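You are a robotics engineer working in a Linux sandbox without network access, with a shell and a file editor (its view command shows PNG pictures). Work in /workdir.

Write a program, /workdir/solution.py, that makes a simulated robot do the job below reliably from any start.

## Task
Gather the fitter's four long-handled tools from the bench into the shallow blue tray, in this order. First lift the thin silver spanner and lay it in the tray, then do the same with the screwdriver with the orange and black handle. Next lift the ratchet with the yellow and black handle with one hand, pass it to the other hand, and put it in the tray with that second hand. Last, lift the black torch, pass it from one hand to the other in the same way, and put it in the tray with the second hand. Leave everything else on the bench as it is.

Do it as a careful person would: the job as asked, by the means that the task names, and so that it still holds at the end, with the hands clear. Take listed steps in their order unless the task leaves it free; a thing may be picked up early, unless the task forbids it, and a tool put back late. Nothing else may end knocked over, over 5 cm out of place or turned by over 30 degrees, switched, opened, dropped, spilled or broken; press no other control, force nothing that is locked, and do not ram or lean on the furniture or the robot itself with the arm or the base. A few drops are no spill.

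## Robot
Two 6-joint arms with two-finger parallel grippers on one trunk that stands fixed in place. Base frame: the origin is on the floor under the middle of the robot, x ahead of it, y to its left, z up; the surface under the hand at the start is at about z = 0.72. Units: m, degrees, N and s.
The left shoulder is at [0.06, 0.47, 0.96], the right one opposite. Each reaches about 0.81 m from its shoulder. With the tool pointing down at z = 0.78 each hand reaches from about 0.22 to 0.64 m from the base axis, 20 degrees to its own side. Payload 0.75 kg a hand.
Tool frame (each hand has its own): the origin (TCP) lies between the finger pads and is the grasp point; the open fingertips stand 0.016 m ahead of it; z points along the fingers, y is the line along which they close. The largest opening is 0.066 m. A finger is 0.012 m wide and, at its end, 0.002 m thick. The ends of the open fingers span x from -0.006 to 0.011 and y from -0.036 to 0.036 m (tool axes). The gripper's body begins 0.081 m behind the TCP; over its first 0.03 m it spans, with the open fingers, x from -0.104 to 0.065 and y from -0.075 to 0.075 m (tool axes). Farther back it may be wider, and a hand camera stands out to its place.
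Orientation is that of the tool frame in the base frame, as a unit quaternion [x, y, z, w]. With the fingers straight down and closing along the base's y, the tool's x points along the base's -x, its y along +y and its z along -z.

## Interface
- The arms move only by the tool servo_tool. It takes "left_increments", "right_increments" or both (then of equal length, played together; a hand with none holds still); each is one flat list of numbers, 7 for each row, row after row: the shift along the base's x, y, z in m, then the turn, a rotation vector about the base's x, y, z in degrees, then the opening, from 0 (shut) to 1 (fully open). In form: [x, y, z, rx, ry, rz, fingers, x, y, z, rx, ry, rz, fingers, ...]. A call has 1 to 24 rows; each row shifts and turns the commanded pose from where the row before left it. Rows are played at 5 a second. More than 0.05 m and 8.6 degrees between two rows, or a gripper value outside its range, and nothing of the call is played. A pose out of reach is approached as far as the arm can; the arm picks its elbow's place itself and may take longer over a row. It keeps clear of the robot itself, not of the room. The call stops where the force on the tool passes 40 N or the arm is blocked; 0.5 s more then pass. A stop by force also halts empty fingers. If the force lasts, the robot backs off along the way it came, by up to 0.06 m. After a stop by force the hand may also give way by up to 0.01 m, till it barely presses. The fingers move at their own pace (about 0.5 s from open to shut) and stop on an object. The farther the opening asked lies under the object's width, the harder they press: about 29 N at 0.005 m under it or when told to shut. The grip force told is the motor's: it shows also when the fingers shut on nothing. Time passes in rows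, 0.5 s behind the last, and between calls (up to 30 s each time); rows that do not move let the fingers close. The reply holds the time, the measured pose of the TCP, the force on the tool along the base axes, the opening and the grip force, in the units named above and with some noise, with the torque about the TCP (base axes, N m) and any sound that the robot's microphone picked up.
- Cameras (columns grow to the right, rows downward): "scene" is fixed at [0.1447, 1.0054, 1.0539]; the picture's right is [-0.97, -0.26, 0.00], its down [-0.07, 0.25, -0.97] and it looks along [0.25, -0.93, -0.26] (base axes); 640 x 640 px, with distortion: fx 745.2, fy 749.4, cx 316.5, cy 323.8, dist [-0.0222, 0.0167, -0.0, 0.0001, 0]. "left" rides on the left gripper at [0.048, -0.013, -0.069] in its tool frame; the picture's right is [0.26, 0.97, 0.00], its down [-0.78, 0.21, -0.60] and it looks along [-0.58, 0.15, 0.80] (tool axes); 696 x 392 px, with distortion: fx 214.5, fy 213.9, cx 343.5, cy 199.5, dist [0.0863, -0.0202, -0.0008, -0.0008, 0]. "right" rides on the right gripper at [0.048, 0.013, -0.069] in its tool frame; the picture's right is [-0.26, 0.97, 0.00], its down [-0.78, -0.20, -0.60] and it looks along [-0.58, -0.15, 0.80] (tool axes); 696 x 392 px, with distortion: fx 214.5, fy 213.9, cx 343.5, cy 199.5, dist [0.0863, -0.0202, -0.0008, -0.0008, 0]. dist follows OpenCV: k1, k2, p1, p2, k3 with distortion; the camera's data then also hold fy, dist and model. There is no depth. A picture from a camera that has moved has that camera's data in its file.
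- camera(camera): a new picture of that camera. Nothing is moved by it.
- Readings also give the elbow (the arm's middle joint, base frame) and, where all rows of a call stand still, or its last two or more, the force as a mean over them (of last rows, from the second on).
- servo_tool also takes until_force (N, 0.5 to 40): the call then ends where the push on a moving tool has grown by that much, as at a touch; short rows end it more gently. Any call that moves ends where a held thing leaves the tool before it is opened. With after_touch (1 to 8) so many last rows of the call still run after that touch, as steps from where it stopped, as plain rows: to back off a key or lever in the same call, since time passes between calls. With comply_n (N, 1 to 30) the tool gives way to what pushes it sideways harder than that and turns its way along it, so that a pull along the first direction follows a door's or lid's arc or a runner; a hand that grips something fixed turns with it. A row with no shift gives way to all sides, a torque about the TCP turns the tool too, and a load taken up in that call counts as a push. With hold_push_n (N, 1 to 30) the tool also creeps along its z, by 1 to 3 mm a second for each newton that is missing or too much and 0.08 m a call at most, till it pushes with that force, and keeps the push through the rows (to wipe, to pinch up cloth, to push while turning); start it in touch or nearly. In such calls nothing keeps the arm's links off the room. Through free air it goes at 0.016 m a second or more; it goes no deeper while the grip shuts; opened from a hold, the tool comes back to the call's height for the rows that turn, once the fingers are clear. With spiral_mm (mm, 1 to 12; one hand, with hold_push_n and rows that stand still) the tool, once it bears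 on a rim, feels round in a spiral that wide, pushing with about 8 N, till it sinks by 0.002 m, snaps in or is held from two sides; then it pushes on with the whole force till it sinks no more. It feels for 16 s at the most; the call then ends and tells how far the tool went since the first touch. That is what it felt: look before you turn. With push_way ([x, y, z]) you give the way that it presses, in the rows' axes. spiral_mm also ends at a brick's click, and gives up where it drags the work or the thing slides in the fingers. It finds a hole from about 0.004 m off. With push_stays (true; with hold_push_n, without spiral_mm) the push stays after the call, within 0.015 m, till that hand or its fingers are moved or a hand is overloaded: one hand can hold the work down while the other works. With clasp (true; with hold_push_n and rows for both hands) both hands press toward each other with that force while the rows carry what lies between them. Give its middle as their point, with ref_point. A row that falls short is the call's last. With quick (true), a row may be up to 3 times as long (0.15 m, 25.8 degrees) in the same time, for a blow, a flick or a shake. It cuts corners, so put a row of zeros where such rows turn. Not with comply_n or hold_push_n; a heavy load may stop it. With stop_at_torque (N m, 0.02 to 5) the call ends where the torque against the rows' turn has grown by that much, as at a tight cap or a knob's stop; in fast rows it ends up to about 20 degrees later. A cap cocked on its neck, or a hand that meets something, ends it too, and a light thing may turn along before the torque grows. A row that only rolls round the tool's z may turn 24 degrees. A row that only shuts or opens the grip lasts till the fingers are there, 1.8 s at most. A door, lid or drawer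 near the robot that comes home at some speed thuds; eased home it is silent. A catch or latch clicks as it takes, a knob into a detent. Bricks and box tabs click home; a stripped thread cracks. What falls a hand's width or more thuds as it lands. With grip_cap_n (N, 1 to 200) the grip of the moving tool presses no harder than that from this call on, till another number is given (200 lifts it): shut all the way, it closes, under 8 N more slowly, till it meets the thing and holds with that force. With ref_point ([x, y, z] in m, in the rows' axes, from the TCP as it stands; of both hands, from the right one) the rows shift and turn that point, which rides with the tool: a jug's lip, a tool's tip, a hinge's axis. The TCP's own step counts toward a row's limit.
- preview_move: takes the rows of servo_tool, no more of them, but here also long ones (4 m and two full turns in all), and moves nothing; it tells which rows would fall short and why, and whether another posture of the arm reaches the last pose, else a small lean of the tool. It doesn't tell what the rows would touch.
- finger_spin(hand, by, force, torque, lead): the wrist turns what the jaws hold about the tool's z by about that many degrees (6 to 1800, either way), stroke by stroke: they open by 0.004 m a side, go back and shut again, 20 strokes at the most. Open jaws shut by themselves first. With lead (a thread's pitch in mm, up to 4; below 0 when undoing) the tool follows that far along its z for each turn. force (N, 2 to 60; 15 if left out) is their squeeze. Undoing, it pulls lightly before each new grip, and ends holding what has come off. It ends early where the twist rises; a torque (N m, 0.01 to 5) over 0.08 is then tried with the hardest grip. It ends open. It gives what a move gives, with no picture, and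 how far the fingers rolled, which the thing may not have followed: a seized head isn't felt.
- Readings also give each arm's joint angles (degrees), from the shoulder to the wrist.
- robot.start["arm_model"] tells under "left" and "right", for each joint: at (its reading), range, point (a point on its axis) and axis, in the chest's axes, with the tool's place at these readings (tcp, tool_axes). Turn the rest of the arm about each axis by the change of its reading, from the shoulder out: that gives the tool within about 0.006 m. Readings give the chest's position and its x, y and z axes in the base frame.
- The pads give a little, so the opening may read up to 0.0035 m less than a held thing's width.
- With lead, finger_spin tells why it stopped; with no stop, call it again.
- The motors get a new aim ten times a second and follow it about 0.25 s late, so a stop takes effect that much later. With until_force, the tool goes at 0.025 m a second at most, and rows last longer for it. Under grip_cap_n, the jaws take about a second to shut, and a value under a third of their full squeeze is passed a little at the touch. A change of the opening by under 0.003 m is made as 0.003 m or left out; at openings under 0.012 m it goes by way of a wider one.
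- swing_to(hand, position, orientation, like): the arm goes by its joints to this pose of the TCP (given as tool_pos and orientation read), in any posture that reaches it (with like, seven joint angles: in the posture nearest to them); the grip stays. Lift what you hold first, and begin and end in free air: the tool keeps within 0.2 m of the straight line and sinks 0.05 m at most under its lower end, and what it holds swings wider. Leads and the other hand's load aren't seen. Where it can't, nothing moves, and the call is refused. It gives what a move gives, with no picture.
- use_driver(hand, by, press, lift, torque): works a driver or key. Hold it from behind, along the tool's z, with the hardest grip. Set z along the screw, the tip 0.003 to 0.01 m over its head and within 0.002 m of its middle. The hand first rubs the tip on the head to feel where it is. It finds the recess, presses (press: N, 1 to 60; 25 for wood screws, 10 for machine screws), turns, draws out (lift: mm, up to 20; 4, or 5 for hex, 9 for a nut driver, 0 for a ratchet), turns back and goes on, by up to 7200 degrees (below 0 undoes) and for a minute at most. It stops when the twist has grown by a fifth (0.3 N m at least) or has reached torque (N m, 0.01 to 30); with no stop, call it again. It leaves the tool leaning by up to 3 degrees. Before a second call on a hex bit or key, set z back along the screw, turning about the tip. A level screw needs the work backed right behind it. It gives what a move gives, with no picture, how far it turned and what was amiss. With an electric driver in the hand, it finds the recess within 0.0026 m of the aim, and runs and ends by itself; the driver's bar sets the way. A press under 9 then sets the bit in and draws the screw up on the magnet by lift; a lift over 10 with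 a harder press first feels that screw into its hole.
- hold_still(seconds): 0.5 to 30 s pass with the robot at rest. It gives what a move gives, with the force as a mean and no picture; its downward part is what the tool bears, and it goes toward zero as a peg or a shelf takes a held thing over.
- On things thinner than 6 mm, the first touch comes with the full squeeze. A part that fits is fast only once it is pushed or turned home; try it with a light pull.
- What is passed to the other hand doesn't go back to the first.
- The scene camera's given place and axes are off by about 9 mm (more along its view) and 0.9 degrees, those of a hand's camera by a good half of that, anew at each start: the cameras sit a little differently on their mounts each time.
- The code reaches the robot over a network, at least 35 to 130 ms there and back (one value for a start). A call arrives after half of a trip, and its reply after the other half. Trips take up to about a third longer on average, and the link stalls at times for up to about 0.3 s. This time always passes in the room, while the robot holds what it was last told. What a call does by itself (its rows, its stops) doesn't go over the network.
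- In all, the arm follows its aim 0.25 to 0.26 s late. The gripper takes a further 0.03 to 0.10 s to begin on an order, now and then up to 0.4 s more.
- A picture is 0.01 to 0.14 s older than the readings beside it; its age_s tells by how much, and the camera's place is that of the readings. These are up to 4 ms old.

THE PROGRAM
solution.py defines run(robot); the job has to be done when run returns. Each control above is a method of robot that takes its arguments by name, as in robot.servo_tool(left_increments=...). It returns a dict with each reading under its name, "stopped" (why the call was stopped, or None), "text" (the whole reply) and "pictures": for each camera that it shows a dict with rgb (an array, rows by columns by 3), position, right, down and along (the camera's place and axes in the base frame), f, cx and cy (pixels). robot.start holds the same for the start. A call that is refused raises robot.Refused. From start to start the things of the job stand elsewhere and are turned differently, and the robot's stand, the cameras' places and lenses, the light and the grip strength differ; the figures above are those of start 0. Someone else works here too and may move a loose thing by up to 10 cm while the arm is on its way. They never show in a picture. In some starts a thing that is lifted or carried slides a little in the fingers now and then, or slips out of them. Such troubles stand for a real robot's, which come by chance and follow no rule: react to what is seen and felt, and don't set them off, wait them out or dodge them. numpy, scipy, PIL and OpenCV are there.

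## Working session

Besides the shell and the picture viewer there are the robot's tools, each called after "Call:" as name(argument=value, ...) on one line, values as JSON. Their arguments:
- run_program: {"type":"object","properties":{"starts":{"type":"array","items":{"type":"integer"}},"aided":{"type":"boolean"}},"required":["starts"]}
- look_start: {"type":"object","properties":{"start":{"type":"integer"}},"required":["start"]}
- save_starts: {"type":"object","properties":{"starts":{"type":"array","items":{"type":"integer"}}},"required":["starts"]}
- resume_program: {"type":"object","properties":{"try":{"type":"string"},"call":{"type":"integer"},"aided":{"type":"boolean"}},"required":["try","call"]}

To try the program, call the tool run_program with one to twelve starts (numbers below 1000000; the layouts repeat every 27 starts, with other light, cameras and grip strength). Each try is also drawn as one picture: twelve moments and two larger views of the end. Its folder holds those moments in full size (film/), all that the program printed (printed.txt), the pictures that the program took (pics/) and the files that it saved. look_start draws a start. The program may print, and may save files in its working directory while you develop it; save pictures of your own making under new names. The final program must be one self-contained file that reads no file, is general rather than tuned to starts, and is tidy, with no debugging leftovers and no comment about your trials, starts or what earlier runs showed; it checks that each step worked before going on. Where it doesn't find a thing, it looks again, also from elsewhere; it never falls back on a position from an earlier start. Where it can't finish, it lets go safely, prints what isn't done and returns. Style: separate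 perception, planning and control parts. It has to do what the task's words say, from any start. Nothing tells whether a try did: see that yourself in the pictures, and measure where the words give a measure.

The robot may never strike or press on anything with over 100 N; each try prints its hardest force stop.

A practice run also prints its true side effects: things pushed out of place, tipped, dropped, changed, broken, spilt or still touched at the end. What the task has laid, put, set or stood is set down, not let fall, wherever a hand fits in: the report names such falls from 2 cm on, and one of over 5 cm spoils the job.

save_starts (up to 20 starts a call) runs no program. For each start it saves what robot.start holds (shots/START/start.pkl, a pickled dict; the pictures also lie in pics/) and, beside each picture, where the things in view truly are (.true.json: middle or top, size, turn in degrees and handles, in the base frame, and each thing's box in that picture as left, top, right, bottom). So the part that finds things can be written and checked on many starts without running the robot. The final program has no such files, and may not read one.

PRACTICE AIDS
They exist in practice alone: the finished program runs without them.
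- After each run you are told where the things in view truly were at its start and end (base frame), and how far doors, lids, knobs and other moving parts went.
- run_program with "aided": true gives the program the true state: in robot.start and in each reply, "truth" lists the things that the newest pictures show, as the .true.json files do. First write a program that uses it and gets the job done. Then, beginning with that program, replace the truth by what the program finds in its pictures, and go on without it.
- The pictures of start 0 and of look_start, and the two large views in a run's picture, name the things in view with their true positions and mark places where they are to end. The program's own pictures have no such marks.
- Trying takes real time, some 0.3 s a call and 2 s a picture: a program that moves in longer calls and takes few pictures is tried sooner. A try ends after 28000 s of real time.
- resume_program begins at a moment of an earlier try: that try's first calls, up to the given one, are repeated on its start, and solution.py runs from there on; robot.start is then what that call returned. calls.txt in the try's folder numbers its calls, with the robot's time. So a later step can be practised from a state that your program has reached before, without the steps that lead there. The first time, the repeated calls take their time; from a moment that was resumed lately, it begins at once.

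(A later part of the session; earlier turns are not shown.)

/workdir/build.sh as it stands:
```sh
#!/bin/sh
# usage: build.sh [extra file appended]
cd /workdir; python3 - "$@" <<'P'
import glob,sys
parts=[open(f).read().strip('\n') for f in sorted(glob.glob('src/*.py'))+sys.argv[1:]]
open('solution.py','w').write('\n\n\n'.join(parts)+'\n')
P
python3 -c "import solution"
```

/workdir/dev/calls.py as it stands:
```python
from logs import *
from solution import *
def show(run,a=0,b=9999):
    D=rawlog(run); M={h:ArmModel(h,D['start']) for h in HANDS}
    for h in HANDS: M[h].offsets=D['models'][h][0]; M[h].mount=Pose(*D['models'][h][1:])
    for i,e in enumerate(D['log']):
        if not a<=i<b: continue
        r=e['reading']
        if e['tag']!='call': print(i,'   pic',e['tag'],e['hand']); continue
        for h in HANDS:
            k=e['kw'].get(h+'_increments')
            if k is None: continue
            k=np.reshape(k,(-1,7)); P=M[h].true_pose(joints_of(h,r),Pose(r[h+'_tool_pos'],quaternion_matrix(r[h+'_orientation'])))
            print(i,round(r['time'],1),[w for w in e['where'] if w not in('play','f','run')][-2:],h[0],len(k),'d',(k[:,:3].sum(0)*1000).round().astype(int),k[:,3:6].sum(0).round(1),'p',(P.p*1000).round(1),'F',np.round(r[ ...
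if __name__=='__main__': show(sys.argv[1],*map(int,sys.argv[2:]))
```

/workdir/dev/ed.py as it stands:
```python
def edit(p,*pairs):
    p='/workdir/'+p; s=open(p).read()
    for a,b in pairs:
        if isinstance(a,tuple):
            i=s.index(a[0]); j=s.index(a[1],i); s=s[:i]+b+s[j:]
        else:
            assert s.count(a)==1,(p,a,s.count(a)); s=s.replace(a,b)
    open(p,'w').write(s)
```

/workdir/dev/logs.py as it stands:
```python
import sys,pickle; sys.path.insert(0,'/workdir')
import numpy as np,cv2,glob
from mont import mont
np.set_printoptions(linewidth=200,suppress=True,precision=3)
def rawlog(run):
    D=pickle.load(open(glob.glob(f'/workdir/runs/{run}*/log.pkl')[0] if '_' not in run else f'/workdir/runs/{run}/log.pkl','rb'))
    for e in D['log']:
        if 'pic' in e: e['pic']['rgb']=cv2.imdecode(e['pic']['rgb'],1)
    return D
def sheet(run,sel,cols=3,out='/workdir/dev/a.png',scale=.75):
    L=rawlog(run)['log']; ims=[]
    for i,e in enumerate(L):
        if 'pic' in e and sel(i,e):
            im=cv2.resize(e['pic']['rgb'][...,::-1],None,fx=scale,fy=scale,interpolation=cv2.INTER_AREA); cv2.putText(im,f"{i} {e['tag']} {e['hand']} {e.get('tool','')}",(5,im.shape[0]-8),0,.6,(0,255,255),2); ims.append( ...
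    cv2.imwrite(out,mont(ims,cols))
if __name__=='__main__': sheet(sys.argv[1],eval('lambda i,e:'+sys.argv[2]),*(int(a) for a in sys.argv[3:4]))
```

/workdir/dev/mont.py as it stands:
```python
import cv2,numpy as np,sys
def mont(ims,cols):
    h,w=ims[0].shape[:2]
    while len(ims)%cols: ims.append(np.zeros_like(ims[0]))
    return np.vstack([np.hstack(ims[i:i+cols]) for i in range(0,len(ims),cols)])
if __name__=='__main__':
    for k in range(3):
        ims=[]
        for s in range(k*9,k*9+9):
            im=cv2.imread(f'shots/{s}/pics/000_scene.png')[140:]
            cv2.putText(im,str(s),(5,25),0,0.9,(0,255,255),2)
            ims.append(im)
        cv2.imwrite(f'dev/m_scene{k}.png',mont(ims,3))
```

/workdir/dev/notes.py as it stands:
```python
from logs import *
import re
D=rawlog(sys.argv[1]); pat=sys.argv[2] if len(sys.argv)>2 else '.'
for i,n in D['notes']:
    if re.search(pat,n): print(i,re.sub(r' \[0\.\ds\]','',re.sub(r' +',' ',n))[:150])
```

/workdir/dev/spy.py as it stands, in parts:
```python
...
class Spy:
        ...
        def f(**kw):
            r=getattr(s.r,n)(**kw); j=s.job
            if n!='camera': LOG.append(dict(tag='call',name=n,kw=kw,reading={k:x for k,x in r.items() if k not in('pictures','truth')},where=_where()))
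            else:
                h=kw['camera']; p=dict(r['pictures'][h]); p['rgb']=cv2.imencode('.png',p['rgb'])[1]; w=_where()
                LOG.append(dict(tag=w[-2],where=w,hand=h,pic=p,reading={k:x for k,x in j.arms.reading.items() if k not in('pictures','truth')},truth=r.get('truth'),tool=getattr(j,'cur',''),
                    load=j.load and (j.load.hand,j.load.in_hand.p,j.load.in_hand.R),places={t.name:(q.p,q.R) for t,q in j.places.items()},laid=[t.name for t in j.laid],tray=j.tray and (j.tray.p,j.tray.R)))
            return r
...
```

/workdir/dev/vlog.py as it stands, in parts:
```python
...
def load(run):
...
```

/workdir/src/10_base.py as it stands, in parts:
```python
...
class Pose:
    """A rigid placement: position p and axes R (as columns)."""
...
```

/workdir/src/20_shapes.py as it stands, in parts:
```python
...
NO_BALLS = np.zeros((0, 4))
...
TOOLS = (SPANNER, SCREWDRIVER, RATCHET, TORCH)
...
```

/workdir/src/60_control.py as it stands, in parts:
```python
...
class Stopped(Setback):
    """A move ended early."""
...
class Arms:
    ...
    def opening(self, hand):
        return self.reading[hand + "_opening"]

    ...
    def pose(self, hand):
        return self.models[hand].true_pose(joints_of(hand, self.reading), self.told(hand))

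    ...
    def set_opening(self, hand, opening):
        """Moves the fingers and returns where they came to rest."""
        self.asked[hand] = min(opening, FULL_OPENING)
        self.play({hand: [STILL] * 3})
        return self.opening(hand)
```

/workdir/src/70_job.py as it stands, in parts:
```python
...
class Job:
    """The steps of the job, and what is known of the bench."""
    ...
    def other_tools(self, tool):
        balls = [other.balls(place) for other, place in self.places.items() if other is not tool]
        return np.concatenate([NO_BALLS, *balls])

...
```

Call:
run_program(starts=[6,9,24], aided=true)

```text
start 6: the program ran to its end; ended at 410 s after 208 calls; force stops 0; side effects: none; picture: runs/035_start6/film.png
truly, at the start (base frame, m): spanner middle [0.352, -0.295, 0.724], turned 164.0 degrees; work tray top [0.322, -0.053, 0.722], turned 109.0 degrees; cross screwdriver middle [0.362, 0.359, 0.735], turned -15.0 degrees; ratchet middle [0.348, 0.197, 0.736], turned 29.0 degrees; work tray middle [0.322, -0.053, 0.731], turned 109.0 degrees; torch middle [0.421, 0.572, 0.742], turned 157.0 degrees; cleaner spray bottle trigger middle [0.504, -0.194, 0.9], turned to -0.0 degrees (shut 0.0, open 20.0); rubber stamp middle [0.53, 0.429, 0.759], turned -80.0 degrees; metal sleeve middle [0.56, 0.309, 0.755], turned -90.0 degrees; red-taped reject bush middle [0.58, -0.01, 0.756], turned -90.0 degrees; cleaner spray bottle middle [0.52, -0.221, 0.832], turned -60.0 degrees; grooved bush middle [0.6, 0.11, 0.756], turned -90.0 degrees; marker pen middle [0.655, 0.55, 0.729], turned -96.0 degrees
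truly, at the end (base frame, m): spanner middle [0.34, -0.026, 0.728], turned -75.0 degrees; work tray top [0.322, -0.053, 0.722], turned 109.0 degrees; cross screwdriver middle [0.318, -0.064, 0.739], turned -72.0 degrees; ratchet middle [0.371, -0.042, 0.736], turned -71.0 degrees; work tray middle [0.322, -0.053, 0.731], turned 109.0 degrees; torch middle [0.29, -0.1, 0.74], turned -66.0 degrees; oil bottle cap middle [0.53, -0.391, 0.897], turned -90.0 degrees; cleaner spray bottle trigger middle [0.504, -0.194, 0.9], turned to -0.0 degrees (shut 0.0, open 20.0); way oil bottle middle [0.53, -0.391, 0.811], turned -90.0 degrees; rubber stamp middle [0.53, 0.429, 0.759], turned -80.0 degrees; cleaner spray bottle middle [0.52, -0.221, 0.832], turned -60.0 degrees; metal sleeve middle [0.56, 0.309, 0.755], turned -90.0 degrees
truly, parts that move: cleaner spray bottle trigger turns from 0 (shut) to 20 (open) degrees: -0 at the start, -0 to -0 on the way, -0 at the end; gauge plunger slides from 0 (shut) to 14 (open) mm: -0 at the start, -0 to -0 on the way, -0 at the end; parts scale tare button slides from 0 (shut) to 2 (open) mm: -0 at the start, -0 to -0 on the way, -0 at the end; press ram slides from 0 (shut) to 19 (open) mm: 0 at the start, 0 to 0 on the way, 0 at the end; press lever turns from 0 (shut) to 58 (open) degrees: -0 at the start, -0 to -0 on the way, -0 at the end
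swing 46
swung screwdriver
The screwdriver: it has swung in the fingers.
All four lie in the tray.

start 9: the program ran to its end; ended at 432 s after 260 calls; force stops 0; side effects: ratchet was dropped, not set down; ratchet was let fall 11 cm into its place; picture: runs/035_start9/film.png
truly, at the start (base frame, m): spanner middle [0.395, -0.287, 0.724], turned 115.0 degrees; work tray top [0.37, 0.049, 0.722], turned -161.0 degrees; cross screwdriver middle [0.33, 0.401, 0.735], turned -36.0 degrees; ratchet middle [0.448, 0.269, 0.736], turned 173.0 degrees; work tray middle [0.37, 0.049, 0.731], turned -161.0 degrees; torch middle [0.388, 0.669, 0.742], turned 113.0 degrees; cleaner spray bottle trigger middle [0.554, -0.105, 0.9], turned to -0.0 degrees (shut 0.0, open 20.0); cleaner spray bottle middle [0.57, -0.132, 0.832], turned -60.0 degrees; red-taped reject bush middle [0.63, -0.01, 0.756], turned -90.0 degrees; metal sleeve middle [0.61, 0.398, 0.755], turned -90.0 degrees; grooved bush middle [0.65, 0.11, 0.756], turned -90.0 degrees; rubber stamp middle [0.58, 0.518, 0.759], turned -80.0 degrees; right bench drawer middle [0.395, -0.207, 0.594], slid to 0.0 (shut 0.0, open 0.34)
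truly, at the end (base frame, m): spanner middle [0.357, 0.016, 0.728], turned -167.0 degrees; work tray top [0.371, 0.044, 0.722], turned -161.0 degrees; cross screwdriver middle [0.348, 0.087, 0.739], turned 15.0 degrees; ratchet middle [0.37, 0.126, 0.75], turned -113.0 degrees; work tray middle [0.371, 0.044, 0.731], turned -161.0 degrees; torch middle [0.388, 0.669, 0.742], turned 113.0 degrees; oil bottle cap middle [0.58, -0.302, 0.897], turned -90.0 degrees; way oil bottle middle [0.58, -0.302, 0.811], turned -90.0 degrees; rubber stamp middle [0.58, 0.518, 0.759], turned -80.0 degrees; metal sleeve middle [0.61, 0.398, 0.755], turned -90.0 degrees; cleaner spray bottle trigger middle [0.554, -0.105, 0.9], turned to -0.0 degrees (shut 0.0, open 20.0)
truly, parts that move: cleaner spray bottle trigger turns from 0 (shut) to 20 (open) degrees: -0 at the start, -0 to -0 on the way, -0 at the end; right bench drawer slides from 0 (shut) to 340 (open) mm: 0 at the start, 0 to 0 on the way, 0 at the end; gauge plunger slides from 0 (shut) to 14 (open) mm: -0 at the start, -0 to -0 on the way, -0 at the end; press ram slides from 0 (shut) to 19 (open) mm: 0 at the start, 0 to 0 on the way, 0 at the end; press lever turns from 0 (shut) to 58 (open) degrees: -0 at the start, -0 to -0 on the way, -0 at the end; left bench drawer slides from 0 (shut) to 340 (open) mm: 0 at the start, 0 to 0 on the way, 0 at the end; parts scale tare button slides from 0 (shut) to 2 (open) mm: -0 at the start, -0 to -0 on the way, -0 at the end
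swing 56
swung screwdriver
The screwdriver: it has swung in the fingers.
The ratchet: stopped in row 19 (left hand): the held thing left the tool.
The ratchet: it has been moved.
The ratchet: it has been moved.
The ratchet: it has been moved.
The ratchet: it has been moved.
The ratchet: it has been moved.
The ratchet: it has been moved.
The ratchet: it has been moved.
Stopped: the ratchet couldn't be put in the tray.
Not seen in the tray: ratchet, torch.

start 24: the program ran to its end; ended at 516 s after 283 calls; force stops 0; side effects: none; picture: runs/035_start24/film.png
truly, at the start (base frame, m): spanner middle [0.307, -0.188, 0.724], turned 102.0 degrees; work tray top [0.466, 0.122, 0.722], turned 135.0 degrees; cross screwdriver middle [0.502, 0.375, 0.735], turned 168.0 degrees; ratchet middle [0.549, 0.299, 0.736], turned -179.0 degrees; work tray middle [0.466, 0.122, 0.731], turned 135.0 degrees; torch middle [0.354, 0.582, 0.742], turned 171.0 degrees; cleaner spray bottle trigger middle [0.604, -0.129, 0.9], turned to -0.0 degrees (shut 0.0, open 20.0); left bench drawer middle [0.445, 0.437, 0.594], slid to 0.0 (shut 0.0, open 0.34); cleaner spray bottle middle [0.62, -0.156, 0.832], turned -60.0 degrees; rubber stamp middle [0.63, 0.494, 0.759], turned -80.0 degrees
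truly, at the end (base frame, m): spanner middle [0.406, 0.097, 0.728], turned -46.0 degrees; work tray top [0.437, 0.095, 0.722], turned 133.0 degrees; cross screwdriver middle [0.413, 0.043, 0.739], turned -45.0 degrees; ratchet middle [0.411, 0.049, 0.758], turned -46.0 degrees; work tray middle [0.437, 0.095, 0.731], turned 133.0 degrees; torch middle [0.491, 0.099, 0.74], turned 133.0 degrees; oil bottle cap middle [0.63, -0.326, 0.897], turned -90.0 degrees; way oil bottle middle [0.63, -0.326, 0.811], turned -90.0 degrees; left bench drawer middle [0.445, 0.437, 0.594], slid to 0.0 (shut 0.0, open 0.34); cleaner spray bottle trigger middle [0.604, -0.129, 0.9], turned to -0.0 degrees (shut 0.0, open 20.0)
truly, parts that move: cleaner spray bottle trigger turns from 0 (shut) to 20 (open) degrees: -0 at the start, -0 to -0 on the way, -0 at the end; left bench drawer slides from 0 (shut) to 340 (open) mm: 0 at the start, 0 to 0 on the way, 0 at the end; press lever turns from 0 (shut) to 58 (open) degrees: -0 at the start, -0 to -0 on the way, -0 at the end; right bench drawer slides from 0 (shut) to 340 (open) mm: 0 at the start, 0 to 0 on the way, 0 at the end; gauge plunger slides from 0 (shut) to 14 (open) mm: -0 at the start, -0 to -0 on the way, -0 at the end; parts scale tare button slides from 0 (shut) to 2 (open) mm: -0 at the start, -0 to -0 on the way, -0 at the end
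The spanner: stopped in row 6 (right hand): the held thing left the tool.
The spanner: it has been moved.
swing 66
The torch: the tray isn't where it was.
The screwdriver: it isn't where it was expected.
Stopped: the screwdriver wasn't found.
Not seen in the tray: screwdriver.
```

```bash
cd /workdir/dev && python3 notes.py ../runs/035_start9 | tail -75 | cut -c1-200
```

```text
144 search_tool screwdriver 1 0.71/0.69 at [0.352 0.089 0.732] 15
144 plan_grasp ratchet left>right cost 1.0 open 0.037 tilt 35
146 still_there ratchet False 0.14/0.66 at [0.396 0.141 0.85 ] -110
146 >>>> The ratchet: it has been moved.
148 plan_grasp ratchet left>right cost 0.8 open 0.037 tilt 35
148 plan_grasp ratchet right>left cost 1370.4 open 0.022 tilt 40
150 fit_tray ('[ 0. -0. 0.] 0.0', 1)
150 search_tool ratchet 1 0.61/0.66 at [0.385 0.148 0.732] -112
150 search_tool screwdriver 1 0.69/0.70 at [0.352 0.089 0.732] 15
150 plan_grasp ratchet left>right cost 1.0 open 0.037 tilt 35
152 still_there ratchet False 0.12/0.64 at [0.397 0.142 0.861] -112
152 >>>> The ratchet: it has been moved.
172 fit_tray ('[-3. -0. 0.] 0.2', 12)
172 search_tool ratchet 12 0.32/0.89 at [0.418 0.207 0.732] 66 [2.4s]
172 search_tool torch 12 0.56/0.99 at [0.385 0.673 0.739] 114 [1.9s]
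184 fit_tray ('[ 0. -0. 0.] -0.2', 20) [1.1s]
184 search_tool ratchet 20 0.40/0.78 at [0.379 0.116 0.732] -114 [2.8s]
184 search_tool torch 20 0.56/1.00 at [0.385 0.673 0.739] 114 [1.9s]
184 plan_grasp ratchet left>right cost 5.2 open 0.029 tilt 25
184 plan_grasp ratchet right>left cost 30.7 open 0.029 tilt 25
187 fit_tray ('[2. 1. 0.] -0.0', 1)
187 search_tool ratchet 1 0.51/0.90 at [0.394 0.167 0.732] -112
187 search_tool screwdriver 1 0.64/0.78 at [0.352 0.09 0.732] 16
189 fit_tray ('[0. 0. 0.] -0.1', 1)
189 search_tool ratchet 1 0.61/0.63 at [0.384 0.146 0.732] -113
189 search_tool screwdriver 1 0.69/0.55 at [0.352 0.09 0.732] 15
191 fit_tray ('[ 0. -1. 0.] 0.1', 1)
191 search_tool ratchet 1 0.59/0.66 at [0.384 0.143 0.732] -114
191 search_tool screwdriver 1 0.64/0.68 at [0.353 0.089 0.732] 16
191 plan_grasp ratchet left>right cost 2.4 open 0.037 tilt 36
193 still_there ratchet False 0.14/0.74 at [0.385 0.138 0.91 ] -115
193 >>>> The ratchet: it has been moved.
195 plan_grasp ratchet left>right cost 2.3 open 0.037 tilt 36
195 plan_grasp ratchet right>left cost 1785.9 open 0.022 tilt 40
197 fit_tray ('[0. 0. 0.] -0.0', 1)
197 search_tool ratchet 1 0.61/0.63 at [0.386 0.143 0.732] -114
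197 search_tool screwdriver 1 0.63/0.66 at [0.354 0.089 0.732] 15
197 plan_grasp ratchet left>right cost 2.0 open 0.037 tilt 36
199 still_there ratchet False 0.10/0.74 at [0.383 0.136 0.929] -113
199 >>>> The ratchet: it has been moved.
219 fit_tray ('[-4. -0. 0.] 0.3', 12)
219 search_tool ratchet 12 0.52/0.82 at [0.379 0.119 0.732] -113 [2.8s]
219 search_tool torch 12 0.56/0.99 at [0.385 0.674 0.739] 114 [1.8s]
219 plan_grasp ratchet left>right cost 4.9 open 0.029 tilt 14
219 plan_grasp ratchet right>left cost 20.2 open 0.037 tilt 25
222 fit_tray ('[ 4. -0. 0.] -0.3', 1)
222 search_tool ratchet 1 0.59/0.89 at [0.39 0.152 0.732] -113
222 search_tool screwdriver 1 0.63/0.91 at [0.354 0.089 0.732] 15
224 fit_tray ('[0. 1. 0.] 0.0', 1)
224 search_tool ratchet 1 0.63/0.65 at [0.384 0.141 0.732] -113
224 search_tool screwdriver 1 0.67/0.53 at [0.352 0.09 0.732] 15
226 fit_tray ('[ 1. -1. 0.] -0.0', 1)
226 search_tool ratchet 1 0.68/0.61 at [0.387 0.14 0.732] -114
226 search_tool screwdriver 1 0.63/0.51 at [0.355 0.088 0.732] 16
226 plan_grasp ratchet left>right cost 1.3 open 0.037 tilt 35
228 still_there ratchet False 0.04/0.70 at [0.377 0.132 0.966] -116
228 >>>> The ratchet: it has been moved.
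248 fit_tray ('[-5. 0. 0.] 0.3', 12)
248 search_tool ratchet 12 0.50/0.86 at [0.379 0.119 0.732] -113 [2.4s]
248 search_tool torch 12 0.57/1.00 at [0.385 0.672 0.739] 114 [1.7s]
248 plan_grasp ratchet left>right cost 2.6 open 0.029 tilt 0
248 plan_grasp ratchet right>left cost 19.7 open 0.037 tilt 24
251 fit_tray ('[3. 0. 0.] -0.1', 1)
251 search_tool ratchet 1 0.48/0.89 at [0.404 0.16 0.732] -113
251 search_tool screwdriver 1 0.65/0.86 at [0.352 0.088 0.732] 15
253 fit_tray ('[2. 0. 0.] -0.2', 1)
253 search_tool ratchet 1 0.73/0.56 at [0.382 0.136 0.732] -116
253 search_tool screwdriver 1 0.61/0.45 at [0.354 0.089 0.732] 16
255 fit_tray ('[-0. -1. 0.] 0.0', 1)
255 search_tool ratchet 1 0.82/0.19 at [0.354 0.162 0.732] -140
255 plan_grasp ratchet left>right cost 1.9 open 0.037 tilt 36
257 still_there ratchet False 0.08/0.69 at [0.377 0.136 1.026] -116
257 >>>> The ratchet: it has been moved.
257 >>>> Stopped: the ratchet couldn't be put in the tray.
260 >>>> Not seen in the tray: ratchet, torch.
```

View /workdir/runs/035_start9/film.png

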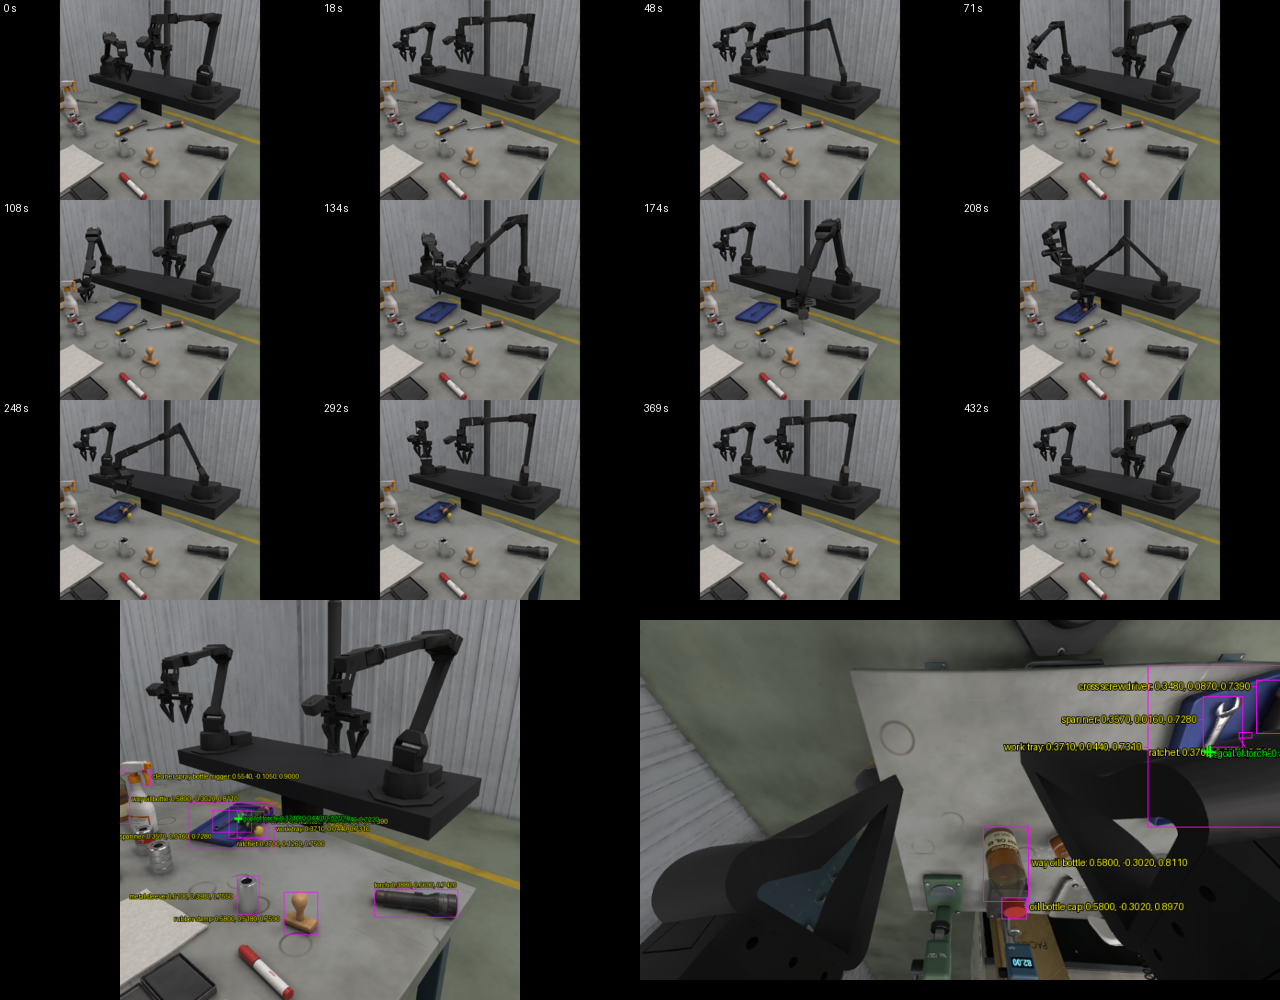

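```bash
cd /workdir/dev && python3 notes.py ../runs/035_start24 | tail -n +22 | cut -c1-170 | head -90; cat > ttruth.py <<'E'
import sys
from logs import *
D=rawlog(sys.argv[1]); last={}
for i,e in enumerate(D['log']):
    for t in e.get('truth') or []:
        if t['name'] in('work tray','spanner','cross screwdriver','ratchet','torch') and 'centre' in t:
            c=np.round(t['centre'],3)
            if t['name'] not in last or np.abs(c-last[t['name']]).max()>.003: print(i,e['tag'],t['name'],c,t.get('yaw',t.get('turn',''))); last[t['name']]=c
E
python3 ttruth.py ../runs/035_start24
```

```text
56 set_opening right 0.014 -> 0.014
58 plan_laying spanner left cost 1385.1 at [21. -3. 6.] tilt 24
58 plan_grasp spanner left>left cost 1313.6 open 0.038 tilt 24
58 plan_laying spanner right cost 93.6 at [21. 33. 6.] tilt 45 [1.0s]
58 plan_grasp spanner right>right cost 0.5 open 0.038 tilt 12 [1.1s]
60 search_tool spanner 1 0.56/1.00 at [ 0.311 -0.191 0.724] 114
60 plan_laying spanner right cost 93.7 at [21. 33. 6.] tilt 45 [1.0s]
60 plan_grasp spanner right>right cost 0.5 open 0.038 tilt 12 [1.0s]
62 still_there spanner False -0.01/0.83 at [ 0.311 -0.196 0.724] 115
62 >>>> The spanner: it has been moved.
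65 plan_laying spanner left cost 1443.6 at [21. -3. 6.] tilt 24
65 plan_grasp spanner left>left cost 1372.1 open 0.038 tilt 24
65 plan_laying spanner right cost 93.6 at [21. 33. 6.] tilt 45 [1.0s]
65 plan_grasp spanner right>right cost 0.4 open 0.038 tilt 12 [1.0s]
67 search_tool spanner 1 0.58/1.00 at [ 0.38 -0.227 0.724] 116
69 search_tool spanner 1 0.64/1.00 at [ 0.378 -0.225 0.724] 116
69 plan_laying spanner right cost 93.7 at [21. 33. 6.] tilt 45 [1.0s]
69 plan_grasp spanner right>right cost 0.5 open 0.038 tilt 12 [1.0s]
71 still_there spanner True 0.51/0.83 at [ 0.379 -0.226 0.724] 116
73 close_in right short 0.6 off [ 1. 1. -1.]
75 still_there spanner True 0.50/0.81 at [ 0.379 -0.227 0.724] 116
76 set_opening right 0.000 -> 0.0125
77 plan_laying spanner right cost 92.1 at [21. 33. 6.] tilt 40
84 fit_tray ('[-0. 0. 0.] 0.1', 1)
87 close_in right short 2.8 off [ 0. 3. -1.]
88 set_opening right 0.021 -> 0.0199
93 fit_tray ('[-1. 4. 0.] 0.1', 1)
93 search_tool spanner 1 0.56/1.00 at [0.44 0.121 0.724] -45
93 lies_in spanner True [21. 25. 6.] -0
93 ==== screwdriver
93 >>>> swing 66
93 plan_laying screwdriver left cost 1372.7 at [ 0. -42. 14.] tilt 32
93 plan_grasp screwdriver left>left cost 1323.2 open 0.057 tilt 32
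93 plan_grasp screwdriver left>right cost 0.2 open 0.059 tilt 2
95 search_tool screwdriver 1 0.60/1.00 at [0.508 0.381 0.732] 168
95 plan_grasp screwdriver left>right cost 0.1 open 0.059 tilt 2
97 still_there screwdriver True 0.69/0.55 at [0.508 0.38 0.732] 168
99 close_in left short 0.3 off [ 1. 0. -0.]
100 still_there screwdriver True 0.56/0.52 at [0.508 0.381 0.732] 168
101 set_opening left 0.000 -> 0.0312
102 plan_laying screwdriver right cost 143.8 at [-16. 36. 14.] tilt 44
102 plan_pass [3.44333211e-01 5.59256865e-18 8.80000000e-01] 180 cost 1.3
105 fit_offered screwdriver 0.50/0.59 at [0.34 0.006 0.882] -178 d [ 3. -7. -0.] swing 2 x -0.063
105 plan_pass [3.42853714e-01 5.77375487e-18 8.80000000e-01] 180 cost 0.8
109 close_in right short -0.3 off [1. 1. 0.]
110 set_opening right 0.000 -> 0.0269
111 set_opening left 0.056 -> 0.0558
113 plan_laying screwdriver right cost 143.6 at [-16. 36. 14.] tilt 44
116 find_swing screwdriver 0.0
119 fit_tray ('[-1. -1. 0.] 0.1', 1)
123 close_in right short 1.0 off [ 2. -2. 0.]
124 set_opening right 0.035 -> 0.0339
130 fit_tray ('[2. 9. 0.] -1.3', 1)
130 search_tool screwdriver 1 0.70/0.86 at [0.444 0.069 0.732] -41
132 fit_tray ('[ 0. -0. 0.] 0.0', 1)
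132 search_tool screwdriver 1 0.72/0.89 at [0.445 0.07 0.734] -42
132 lies_in screwdriver True [-20. 49. 14.] 4
132 ==== ratchet
132 plan_grasp ratchet left>right cost 0.8 open 0.037 tilt 0
132 plan_grasp ratchet right>left cost 11048.3 open 0.037 tilt 49
134 search_tool ratchet 1 0.60/1.00 at [0.554 0.304 0.732] -177
134 plan_grasp ratchet left>right cost 0.6 open 0.037 tilt 0
136 still_there ratchet True 0.62/0.89 at [0.554 0.304 0.732] -178
138 close_in left short -0.5 off [1. 1. 1.]
139 still_there ratchet True 0.54/0.87 at [0.555 0.304 0.732] -178
140 set_opening left 0.000 -> 0.0152
141 plan_laying ratchet right cost 92.6 at [-9. 48. 14.] tilt 32
141 plan_pass [0.35447561 0. 0.88 ] 0 cost 1.6
145 fit_offered ratchet 0.61/0.72 at [0.348 0.002 0.881] -10 d [-5. -1. 0.] swing -9 x 0.021
145 plan_pass [0.3523278 0. 0.88 ] 0 cost 0.8
150 close_in right short -0.3 off [-1. -0. 0.]
151 set_opening right 0.000 -> 0.0133
152 set_opening left 0.056 -> 0.0558
155 plan_laying ratchet right cost 93.9 at [-9. 48. 14.] tilt 32
157 find_swing ratchet 0.0
160 fit_tray ('[ 2. -0. 0.] -0.1', 1)
166 close_in right short 6.8 off [ 0. 7. -4.]
167 set_opening right 0.020 -> 0.0191
172 fit_tray ('[-1. 9. 0.] 0.9', 1)
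172 search_tool ratchet 1 0.60/0.45 at [0.446 0.041 0.732] -39
174 fit_tray ('[-0. -0. 0.] -0.1', 1)
174 search_tool ratchet 1 0.50/0.39 at [0.433 0.055 0.751] -42
176 fit_tray ('[ 0. -0. 0.] 0.0', 1)
176 search_tool ratchet 1 0.53/0.41 at [0.435 0.056 0.751] -43
176 lies_in ratchet True [-24. 58. 32.] 1
176 ==== torch
176 plan_grasp torch left>right cost 0.1 open 0.054 tilt 3
176 plan_grasp torch right>left cost 55898.1 open 0.054 tilt 44
178 search_tool torch 1 0.59/1.00 at [0.355 0.587 0.739] 172
178 plan_grasp torch left>right cost 0.0 open 0.054 tilt 3
1 survey spanner [ 0.307 -0.188  0.724] 102.0
1 survey cross screwdriver [0.502 0.375 0.735] 168.0
1 survey ratchet [0.549 0.299 0.736] -179.0
1 survey work tray [0.466 0.122 0.731] 135.0
1 survey torch [0.354 0.582 0.742] 171.0
59 inspect spanner [ 0.308 -0.194  0.724] 117.0
61 confirm spanner [ 0.374 -0.226  0.724] 117.0
83 watch_tray spanner [0.431 0.119 0.777] -44.0
92 inspect spanner [0.432 0.12  0.728] -45.0
104 examine_offer cross screwdriver [0.331 0.005 0.882] 179.0
115 confirm_grip cross screwdriver [0.453 0.081 0.877] -42.0
118 watch_tray cross screwdriver [0.455 0.086 0.788] -42.0
129 inspect spanner [0.427 0.116 0.728] -45.0
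129 inspect cross screwdriver [0.44  0.069 0.737] -39.0
129 inspect work tray [0.459 0.115 0.731] 134.0
144 examine_offer ratchet [0.345 0.002 0.882] -8.0
156 confirm_grip ratchet [0.439 0.071 0.903] -45.0
159 watch_tray ratchet [0.44  0.074 0.783] -46.0
171 inspect spanner [0.421 0.111 0.728] -44.0
171 inspect cross screwdriver [0.429 0.056 0.739] -43.0
171 inspect ratchet [0.427 0.062 0.758] -44.0
171 inspect work tray [0.452 0.11  0.731] 135.0
188 examine_offer torch [ 0.331 -0.012  0.876] -4.0
200 confirm_grip torch [0.475 0.091 0.848] 139.0
203 watch_tray torch [0.477 0.094 0.795] 139.0
213 inspect spanner [0.406 0.097 0.728] -46.0
213 inspect cross screwdriver [0.413 0.043 0.739] -45.0
213 inspect ratchet [0.411 0.049 0.758] -46.0
213 inspect work tray [0.437 0.095 0.731] 133.0
213 inspect torch [0.491 0.099 0.74 ] 133.0
```

```bash
cd /workdir/dev && cat > tdrift.py <<'E'
import sys,os
from logs import *
for run in sys.argv[1:]:
    if not os.path.exists(run+'/log.pkl'): continue
    D=rawlog(run); last=None; out=[]
    for i,e in enumerate(D['log']):
        for t in e.get('truth') or []:
            if t['name']=='work tray' and 'centre' in t:
                c=np.array(t['centre'])
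                if last is not None and np.abs(c-last).max()>.003: out.append(f"{i}:{e['tag'][:7]}/{(e.get('tool') or '')[:3]} {np.linalg.norm(c-last)*1000:.0f}")
                if last is None or np.abs(c-last).max()>.003: last=c
    n=int(run.split('start')[1]); print(run[8:],'L',n%27,out)
E
python3 tdrift.py ../runs/01[6-9]_* ../runs/02[0-4]_* ../runs/032_* 2>&1 | grep -v "\[\]"; python3 calls.py ../runs/035_start24 200 213
```

```text
016_start17 L 17 ['183:watch_t/tor 4']
019_start42 L 15 ['81:inspect/spa 5', '197:inspect/tor 3']
019_start57 L 3 ['110:inspect/scr 5', '146:inspect/rat 4']
019_start58 L 4 ['157:inspect/rat 3']
019_start64 L 10 ['83:inspect/spa 4']
020_start55 L 1 ['117:watch_t/scr 3', '169:inspect/rat 4', '208:inspect/tor 4']
020_start61 L 7 ['133:inspect/rat 4', '176:inspect/tor 10', '190:inspect/tor 15', '208:watch_t/tor 5']
020_start63 L 9 ['116:inspect/scr 4']
020_start65 L 11 ['93:watch_t/spa 11']
021_start70 L 16 ['88:watch_t/spa 4']
021_start72 L 18 ['156:inspect/rat 3']
022_start106 L 25 ['72:inspect/spa 3', '177:inspect/tor 6']
022_start128 L 20 ['109:inspect/scr 4', '147:inspect/rat 7']
023_start110 L 2 ['145:inspect/rat 7']
023_start111 L 3 ['119:inspect/scr 8']
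023_start112 L 4 ['185:inspect/rat 3']
023_start159 L 24 ['73:inspect/spa 7', '144:inspect/rat 3']
023_start186 L 24 ['92:inspect/spa 5']
024_start114 L 6 ['81:watch_t/spa 6']
024_start118 L 10 ['124:inspect/scr 9', '166:inspect/rat 4']
200    pic confirm_grip right
201 406.4 ['hover', 'follow'] r 4 d [  1   4 -54] [ 2.  -1.1  0.1] p [498.6  75.  797.6] F [-1 -2  4] o 0.0265 q [ 54  58  56 -12  20 -79] 
202 410.5 ['travel', 'follow'] l 17 d [ -11 -128    2] [-30.3 -12.2 -63.2] p [ 261.9  275.6 1009.7] F [1 3 8] o 0.0 q [-27 -24 128 -28  65  63] 
203    pic watch_tray left
204 412.2 ['close_in', 'follow'] r 4 d [  6   4 -25] [ 0.9 -0.2  0.4] p [500.5  79.3 767.9] F [-13 -18   7] o 0.0265 q [ 54  63  54 -11  18 -79] 
205 413.6 ['close_in', 'close_in'] r 4 d [  1  -4 -19] [-0.6  0.6 -0.1] p [505.3  76.7 758.9] F [-11 -15  10] o 0.0265 q [ 53  64  54  -9  17 -81] 
206 414.7 ['close_in', 'close_in'] r 2 d [ -7   1 -10] [-1.4  0.2  0.5] p [506.4  76.4 758.4] F [ -6 -13  11] o 0.0265 q [ 53  64  53 -11  17 -80] 
207 416.1 ['lower', 'set_opening'] r 3 d [0 0 0] [0. 0. 0.] p [506.9  77.9 761.2] F [-4 -7 10] o 0.0335 q [ 53  64  53 -10  17 -80] 
208 417.9 ['withdraw', 'follow'] r 6 d [-23 -25  61] [ 1.5 -0.9  0.5] p [473.5  46.  778.8] F [13 18 -9] o 0.0343 q [ 54  53  71 -15  12 -75] 
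209 419.6 ['rise', 'follow'] r 5 d [ 1 -2 66] [ 0.3 -0.5 -0.5] p [473.1  47.4 842.6] F [ 0  0 -9] o 0.0343 q [ 54  46  72 -11  19 -80] 
210 425.0 ['travel', 'follow'] r 24 d [-153 -389   97] [  4.   46.6 -92.4] p [ 309.1 -319.2  971.6] F [10  8 -1] o 0.0655 q [ 35 -15 124  -7  64  -5] 
211 426.8 ['travel', 'follow'] r 6 d [-36 -84  25] [ -1.2   7.6 -21.7] p [ 273.6 -399.5 1000.2] F [11  5  1] o 0.0655 q [ 21 -24 126  -5  78   1] 
212 430.1 ['travel', 'follow'] l 13 d [ 185 -151 -140] [29.3  4.1 33.6] p [444.3 132.7 858.3] F [-16  16   0] o 0.0659 q [-43  37  74   3  68   1] 
```

```bash
cd /workdir && cat dev/inject.py; grep -n "other_tools" src/70_job.py; cat dev/spy.py
```

```text
import os
def _ticket():
    for k in range(100):
        try: os.close(os.open(f'/tmp/ticket{k}',os.O_CREAT|os.O_EXCL)); return k
        except FileExistsError: pass
FAULTS=[('ratchet','examine_offer'),('torch','examine_offer'),('ratchet','watch_tray'),('torch','carry'),('spanner','carry'),('screwdriver','carry'),
        ('torch','rise'),('ratchet','carry'),('torch','watch_tray'),('screwdriver','watch_tray'),('ratchet','rise'),('spanner','watch_tray')]
FAULT=[]
def _maybe(s,where):
    if not FAULT: FAULT.extend([FAULTS[_ticket()%len(FAULTS)],True]); print('fault',FAULT[0])
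    if FAULT[1] and s.load and FAULT[0]==(s.load.tool.name,where):
        FAULT[1]=False; h=s.load.hand; s.arms.set_opening(h,s.arms.opening(h)+.008); s.arms.set_opening(h,0); raise Stopped('injected drop')
def _inj(name,where,before):
    fn=getattr(Job,name)
    def _w(s,*a,**k):
        if before: _maybe(s,where)
        r=fn(s,*a,**k)
        if not before: _maybe(s,where)
        return r
    setattr(Job,name,_w)
_inj('examine_offer','examine_offer',False); _inj('watch_tray','watch_tray',False); _inj('rise','rise',False)
_hover=Job.hover
def _h(s,stance):
    s.travel(s.load.hand,raised(s.load.hand,stance.pose,s.load)); _maybe(s,'carry'); _hover(s,stance)
Job.hover=_h
39:    def other_tools(self, tool):
46:        return Surroundings(self.posts, padded(np.r_[rim, self.other_tools(tool)], 0.002), *more,
138:        self.posts = find_posts(views, self.bench, self.other_tools(None))
206:            place = resting(tool, sighting.pose, self.tray, self.other_tools(tool))
import pickle, traceback, time
LOG=[]
def _where(): return [f.name for f in traceback.extract_stack()[:-2] if f.name not in('f','run','<module>','play','_w')][-4:]
class Spy:
    def __init__(s,robot): s.r=robot; s.start=robot.start; s.Refused=robot.Refused; s.job=None
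    def __getattr__(s,n):
        def f(**kw):
            r=getattr(s.r,n)(**kw); j=s.job
            if n!='camera': LOG.append(dict(tag='call',name=n,kw=kw,reading={k:x for k,x in r.items() if k not in('pictures','truth')},where=_where()))
            else:
                h=kw['camera']; p=dict(r['pictures'][h]); p['rgb']=cv2.imencode('.png',p['rgb'])[1]; w=_where()
                LOG.append(dict(tag=w[-2],where=w,hand=h,pic=p,reading={k:x for k,x in j.arms.reading.items() if k not in('pictures','truth')},truth=r.get('truth'),tool=getattr(j,'cur',''),
                    load=j.load and (j.load.hand,j.load.in_hand.p,j.load.in_hand.R),places={t.name:(q.p,q.R) for t,q in j.places.items()},laid=[t.name for t in j.laid],tray=j.tray and (j.tray.p,j.tray.R)))
            return r
        return f
NOTES=[]
def note(*a): NOTES.append((len(LOG),' '.join(str(x) for x in a)))
def _fmt(s): return 'None' if s is None else f"{s.agreement:.2f}/{s.seen:.2f} at {s.pose.p.round(3)} {s.pose.yaw/DEG:.0f}"
def _wrap(owner,name,show):
    g=globals(); fn=g[name] if owner is None else getattr(owner,name)
    def _w(*a,**k):
        t=time.process_time(); r=fn(*a,**k); note(name,show(r,*a),f'[{time.process_time()-t:.1f}s]'); return r
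    if owner is None: g[name]=_w
    else: setattr(owner,name,_w)
_wrap(None,'search_tool',lambda r,t,v,*a:f"{t.name} {len(v)} {_fmt(r)}")
_wrap(None,'fit_offered',lambda r,t,v,p,x:f"{t.name} {_fmt(r)}"+(f" d {(p.local(r.pose.apply([x,0,0]))*1000-[x*1000,0,0]).round()} swing {((r.pose.yaw-p.yaw)/DEG+180)%360-180:.0f} x {x:.3f}" if r else ''))
_wrap(None,'find_swing',lambda r,t,*a:f'{t.name} {r and round(r/DEG)}')
_wrap(None,'still_there',lambda r,t,v,p:f"{t.name} {r} {_fmt(refine(t,[v],p,(0.001,0.0015,0.7*DEG)))}")
_wrap(None,'calibrate',lambda r,*a:f"{r[1]} {r[0].p.round(3)} {r[0].yaw/DEG:.1f}")
_wrap(None,'find_posts',lambda r,*a:len(r))
_wrap(None,"fit_tray",lambda r,v,t:(r and f"{(t.local(r.p)*1000).round()} {(r.yaw-t.yaw)/DEG:.1f}",len(v)))
_wrap(None,'plan_pass',lambda r,*a:f"{r[0].p} {r[0].yaw/DEG:.0f} cost {r[1]:.1f}")
_wrap(Arms,'close_in',lambda r,s,h,t:f"{h} short {r*1000:.1f} off {(t.local(s.pose(h).p)*1000).round()}")
_wrap(Arms,'set_opening',lambda r,s,h,o:f"{h} {o:.3f} -> {r}")
_wrap(Job,'plan_grasp',lambda r,s,t,h,l:f"{t.name} {h}>{l} cost {r.cost:.1f} open {r.opening:.3f} tilt {np.arccos(min(1,-r.pose.R[2,2]))/DEG:.0f}")
_wrap(Job,'plan_laying',lambda r,s,h,t,g:f"{t.name} {h} cost {r.cost:.1f} at {(s.tray.local(r.place.p)*1000).round()} tilt {np.arccos(min(1,-r.pose.R[2,2]))/DEG:.0f}")
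_wrap(None,'lies_in',lambda r,tr,t,p:f"{t.name} {r} {(tr.local(p.p)*1000).round()} {((p.yaw-tr.yaw)/DEG+90)%180-90:.0f}")
_fetch=Job.fetch
def _f(s,t): s.cur=t.name; note('====',t.name); _fetch(s,t)
Job.fetch=_f
_print=print
def _say(*a): note('>>>>',*a); _print(*[str(x)[:150] for x in a])
def run(robot):
    globals()['print']=_say
    spy=Spy(robot); j=spy.job=Job(spy)
    try: j.run()
    finally: pickle.dump(dict(log=LOG,notes=NOTES,start={k:v for k,v in robot.start.items()},models={h:(m.offsets,m.mount.p,m.mount.R) for h,m in j.arms.models.items()},tray=(j.tray.p,j.tray.R),posts=j.posts),open('log.pkl','wb'))
```

```bash
cd /workdir/dev && python3 - <<'E'
from ed import edit
edit('src/70_job.py',
('''    def other_tools(self, tool):
        balls = [other.balls(place) for other, place in self.places.items() if other is not tool]
        return np.concatenate([NO_BALLS, *balls])
''','''    def other_tools(self, tool, among=TOOLS):
        balls = [other.balls(place) for other, place in self.places.items()
                 if other is not tool and other in among]
        return np.concatenate([NO_BALLS, *balls])

    def supports(self, tool):
        """The tools that one may be lying on: once it is laid, only those laid before it."""
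        laid = list(self.laid)
        return self.other_tools(tool, laid[:laid.index(tool)] if tool in laid else TOOLS)
'''),
('self.tray, self.other_tools(tool))\n            sighting = refine','self.tray, self.supports(tool))\n            sighting = refine'))
E
cat > inject2.py <<'E'
import os
def _ticket():
    for k in range(100):
        try: os.close(os.open(f'/tmp/ticket{k}',os.O_CREAT|os.O_EXCL)); return k
        except FileExistsError: pass
# drop a tool on the way to / at the pass, or on the way to the tray
FAULTS=[('ratchet','offer',.8),('torch','offer',.8),('ratchet','offer',1),('torch','carry',.5),('screwdriver','carry',.85),('ratchet','carry',.5)]
FAULT=[]
_travel=Job.travel
def _t(s,hand,goal):
    if not FAULT: FAULT.extend([FAULTS[_ticket()%len(FAULTS)],True]); print('fault',FAULT[0])
    who=[f.name for f in traceback.extract_stack()][-2]; name,where,share=FAULT[0]
    if FAULT[1] and s.load and s.load.tool.name==name and s.load.hand==hand and who=={'offer':'offer','carry':'carry_over'}[where]:
        FAULT[1]=False; now=s.arms.pose(hand)
        mid=Pose(now.p+share*(goal.p-now.p),Rotation.from_rotvec(share*Rotation.from_matrix(goal.R@now.R.T).as_rotvec()).as_matrix()@now.R)
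        try: _travel(s,hand,mid)
        except Setback as e: print('mid',e)
        s.arms.set_opening(hand,s.arms.opening(hand)+.012); s.arms.set_opening(hand,0); raise Stopped('injected drop')
    _travel(s,hand,goal)
Job.travel=_t
E
cd .. && rm -f /tmp/ticket* && ./build.sh dev/spy.py dev/inject2.py
```

```text
(no output)
```

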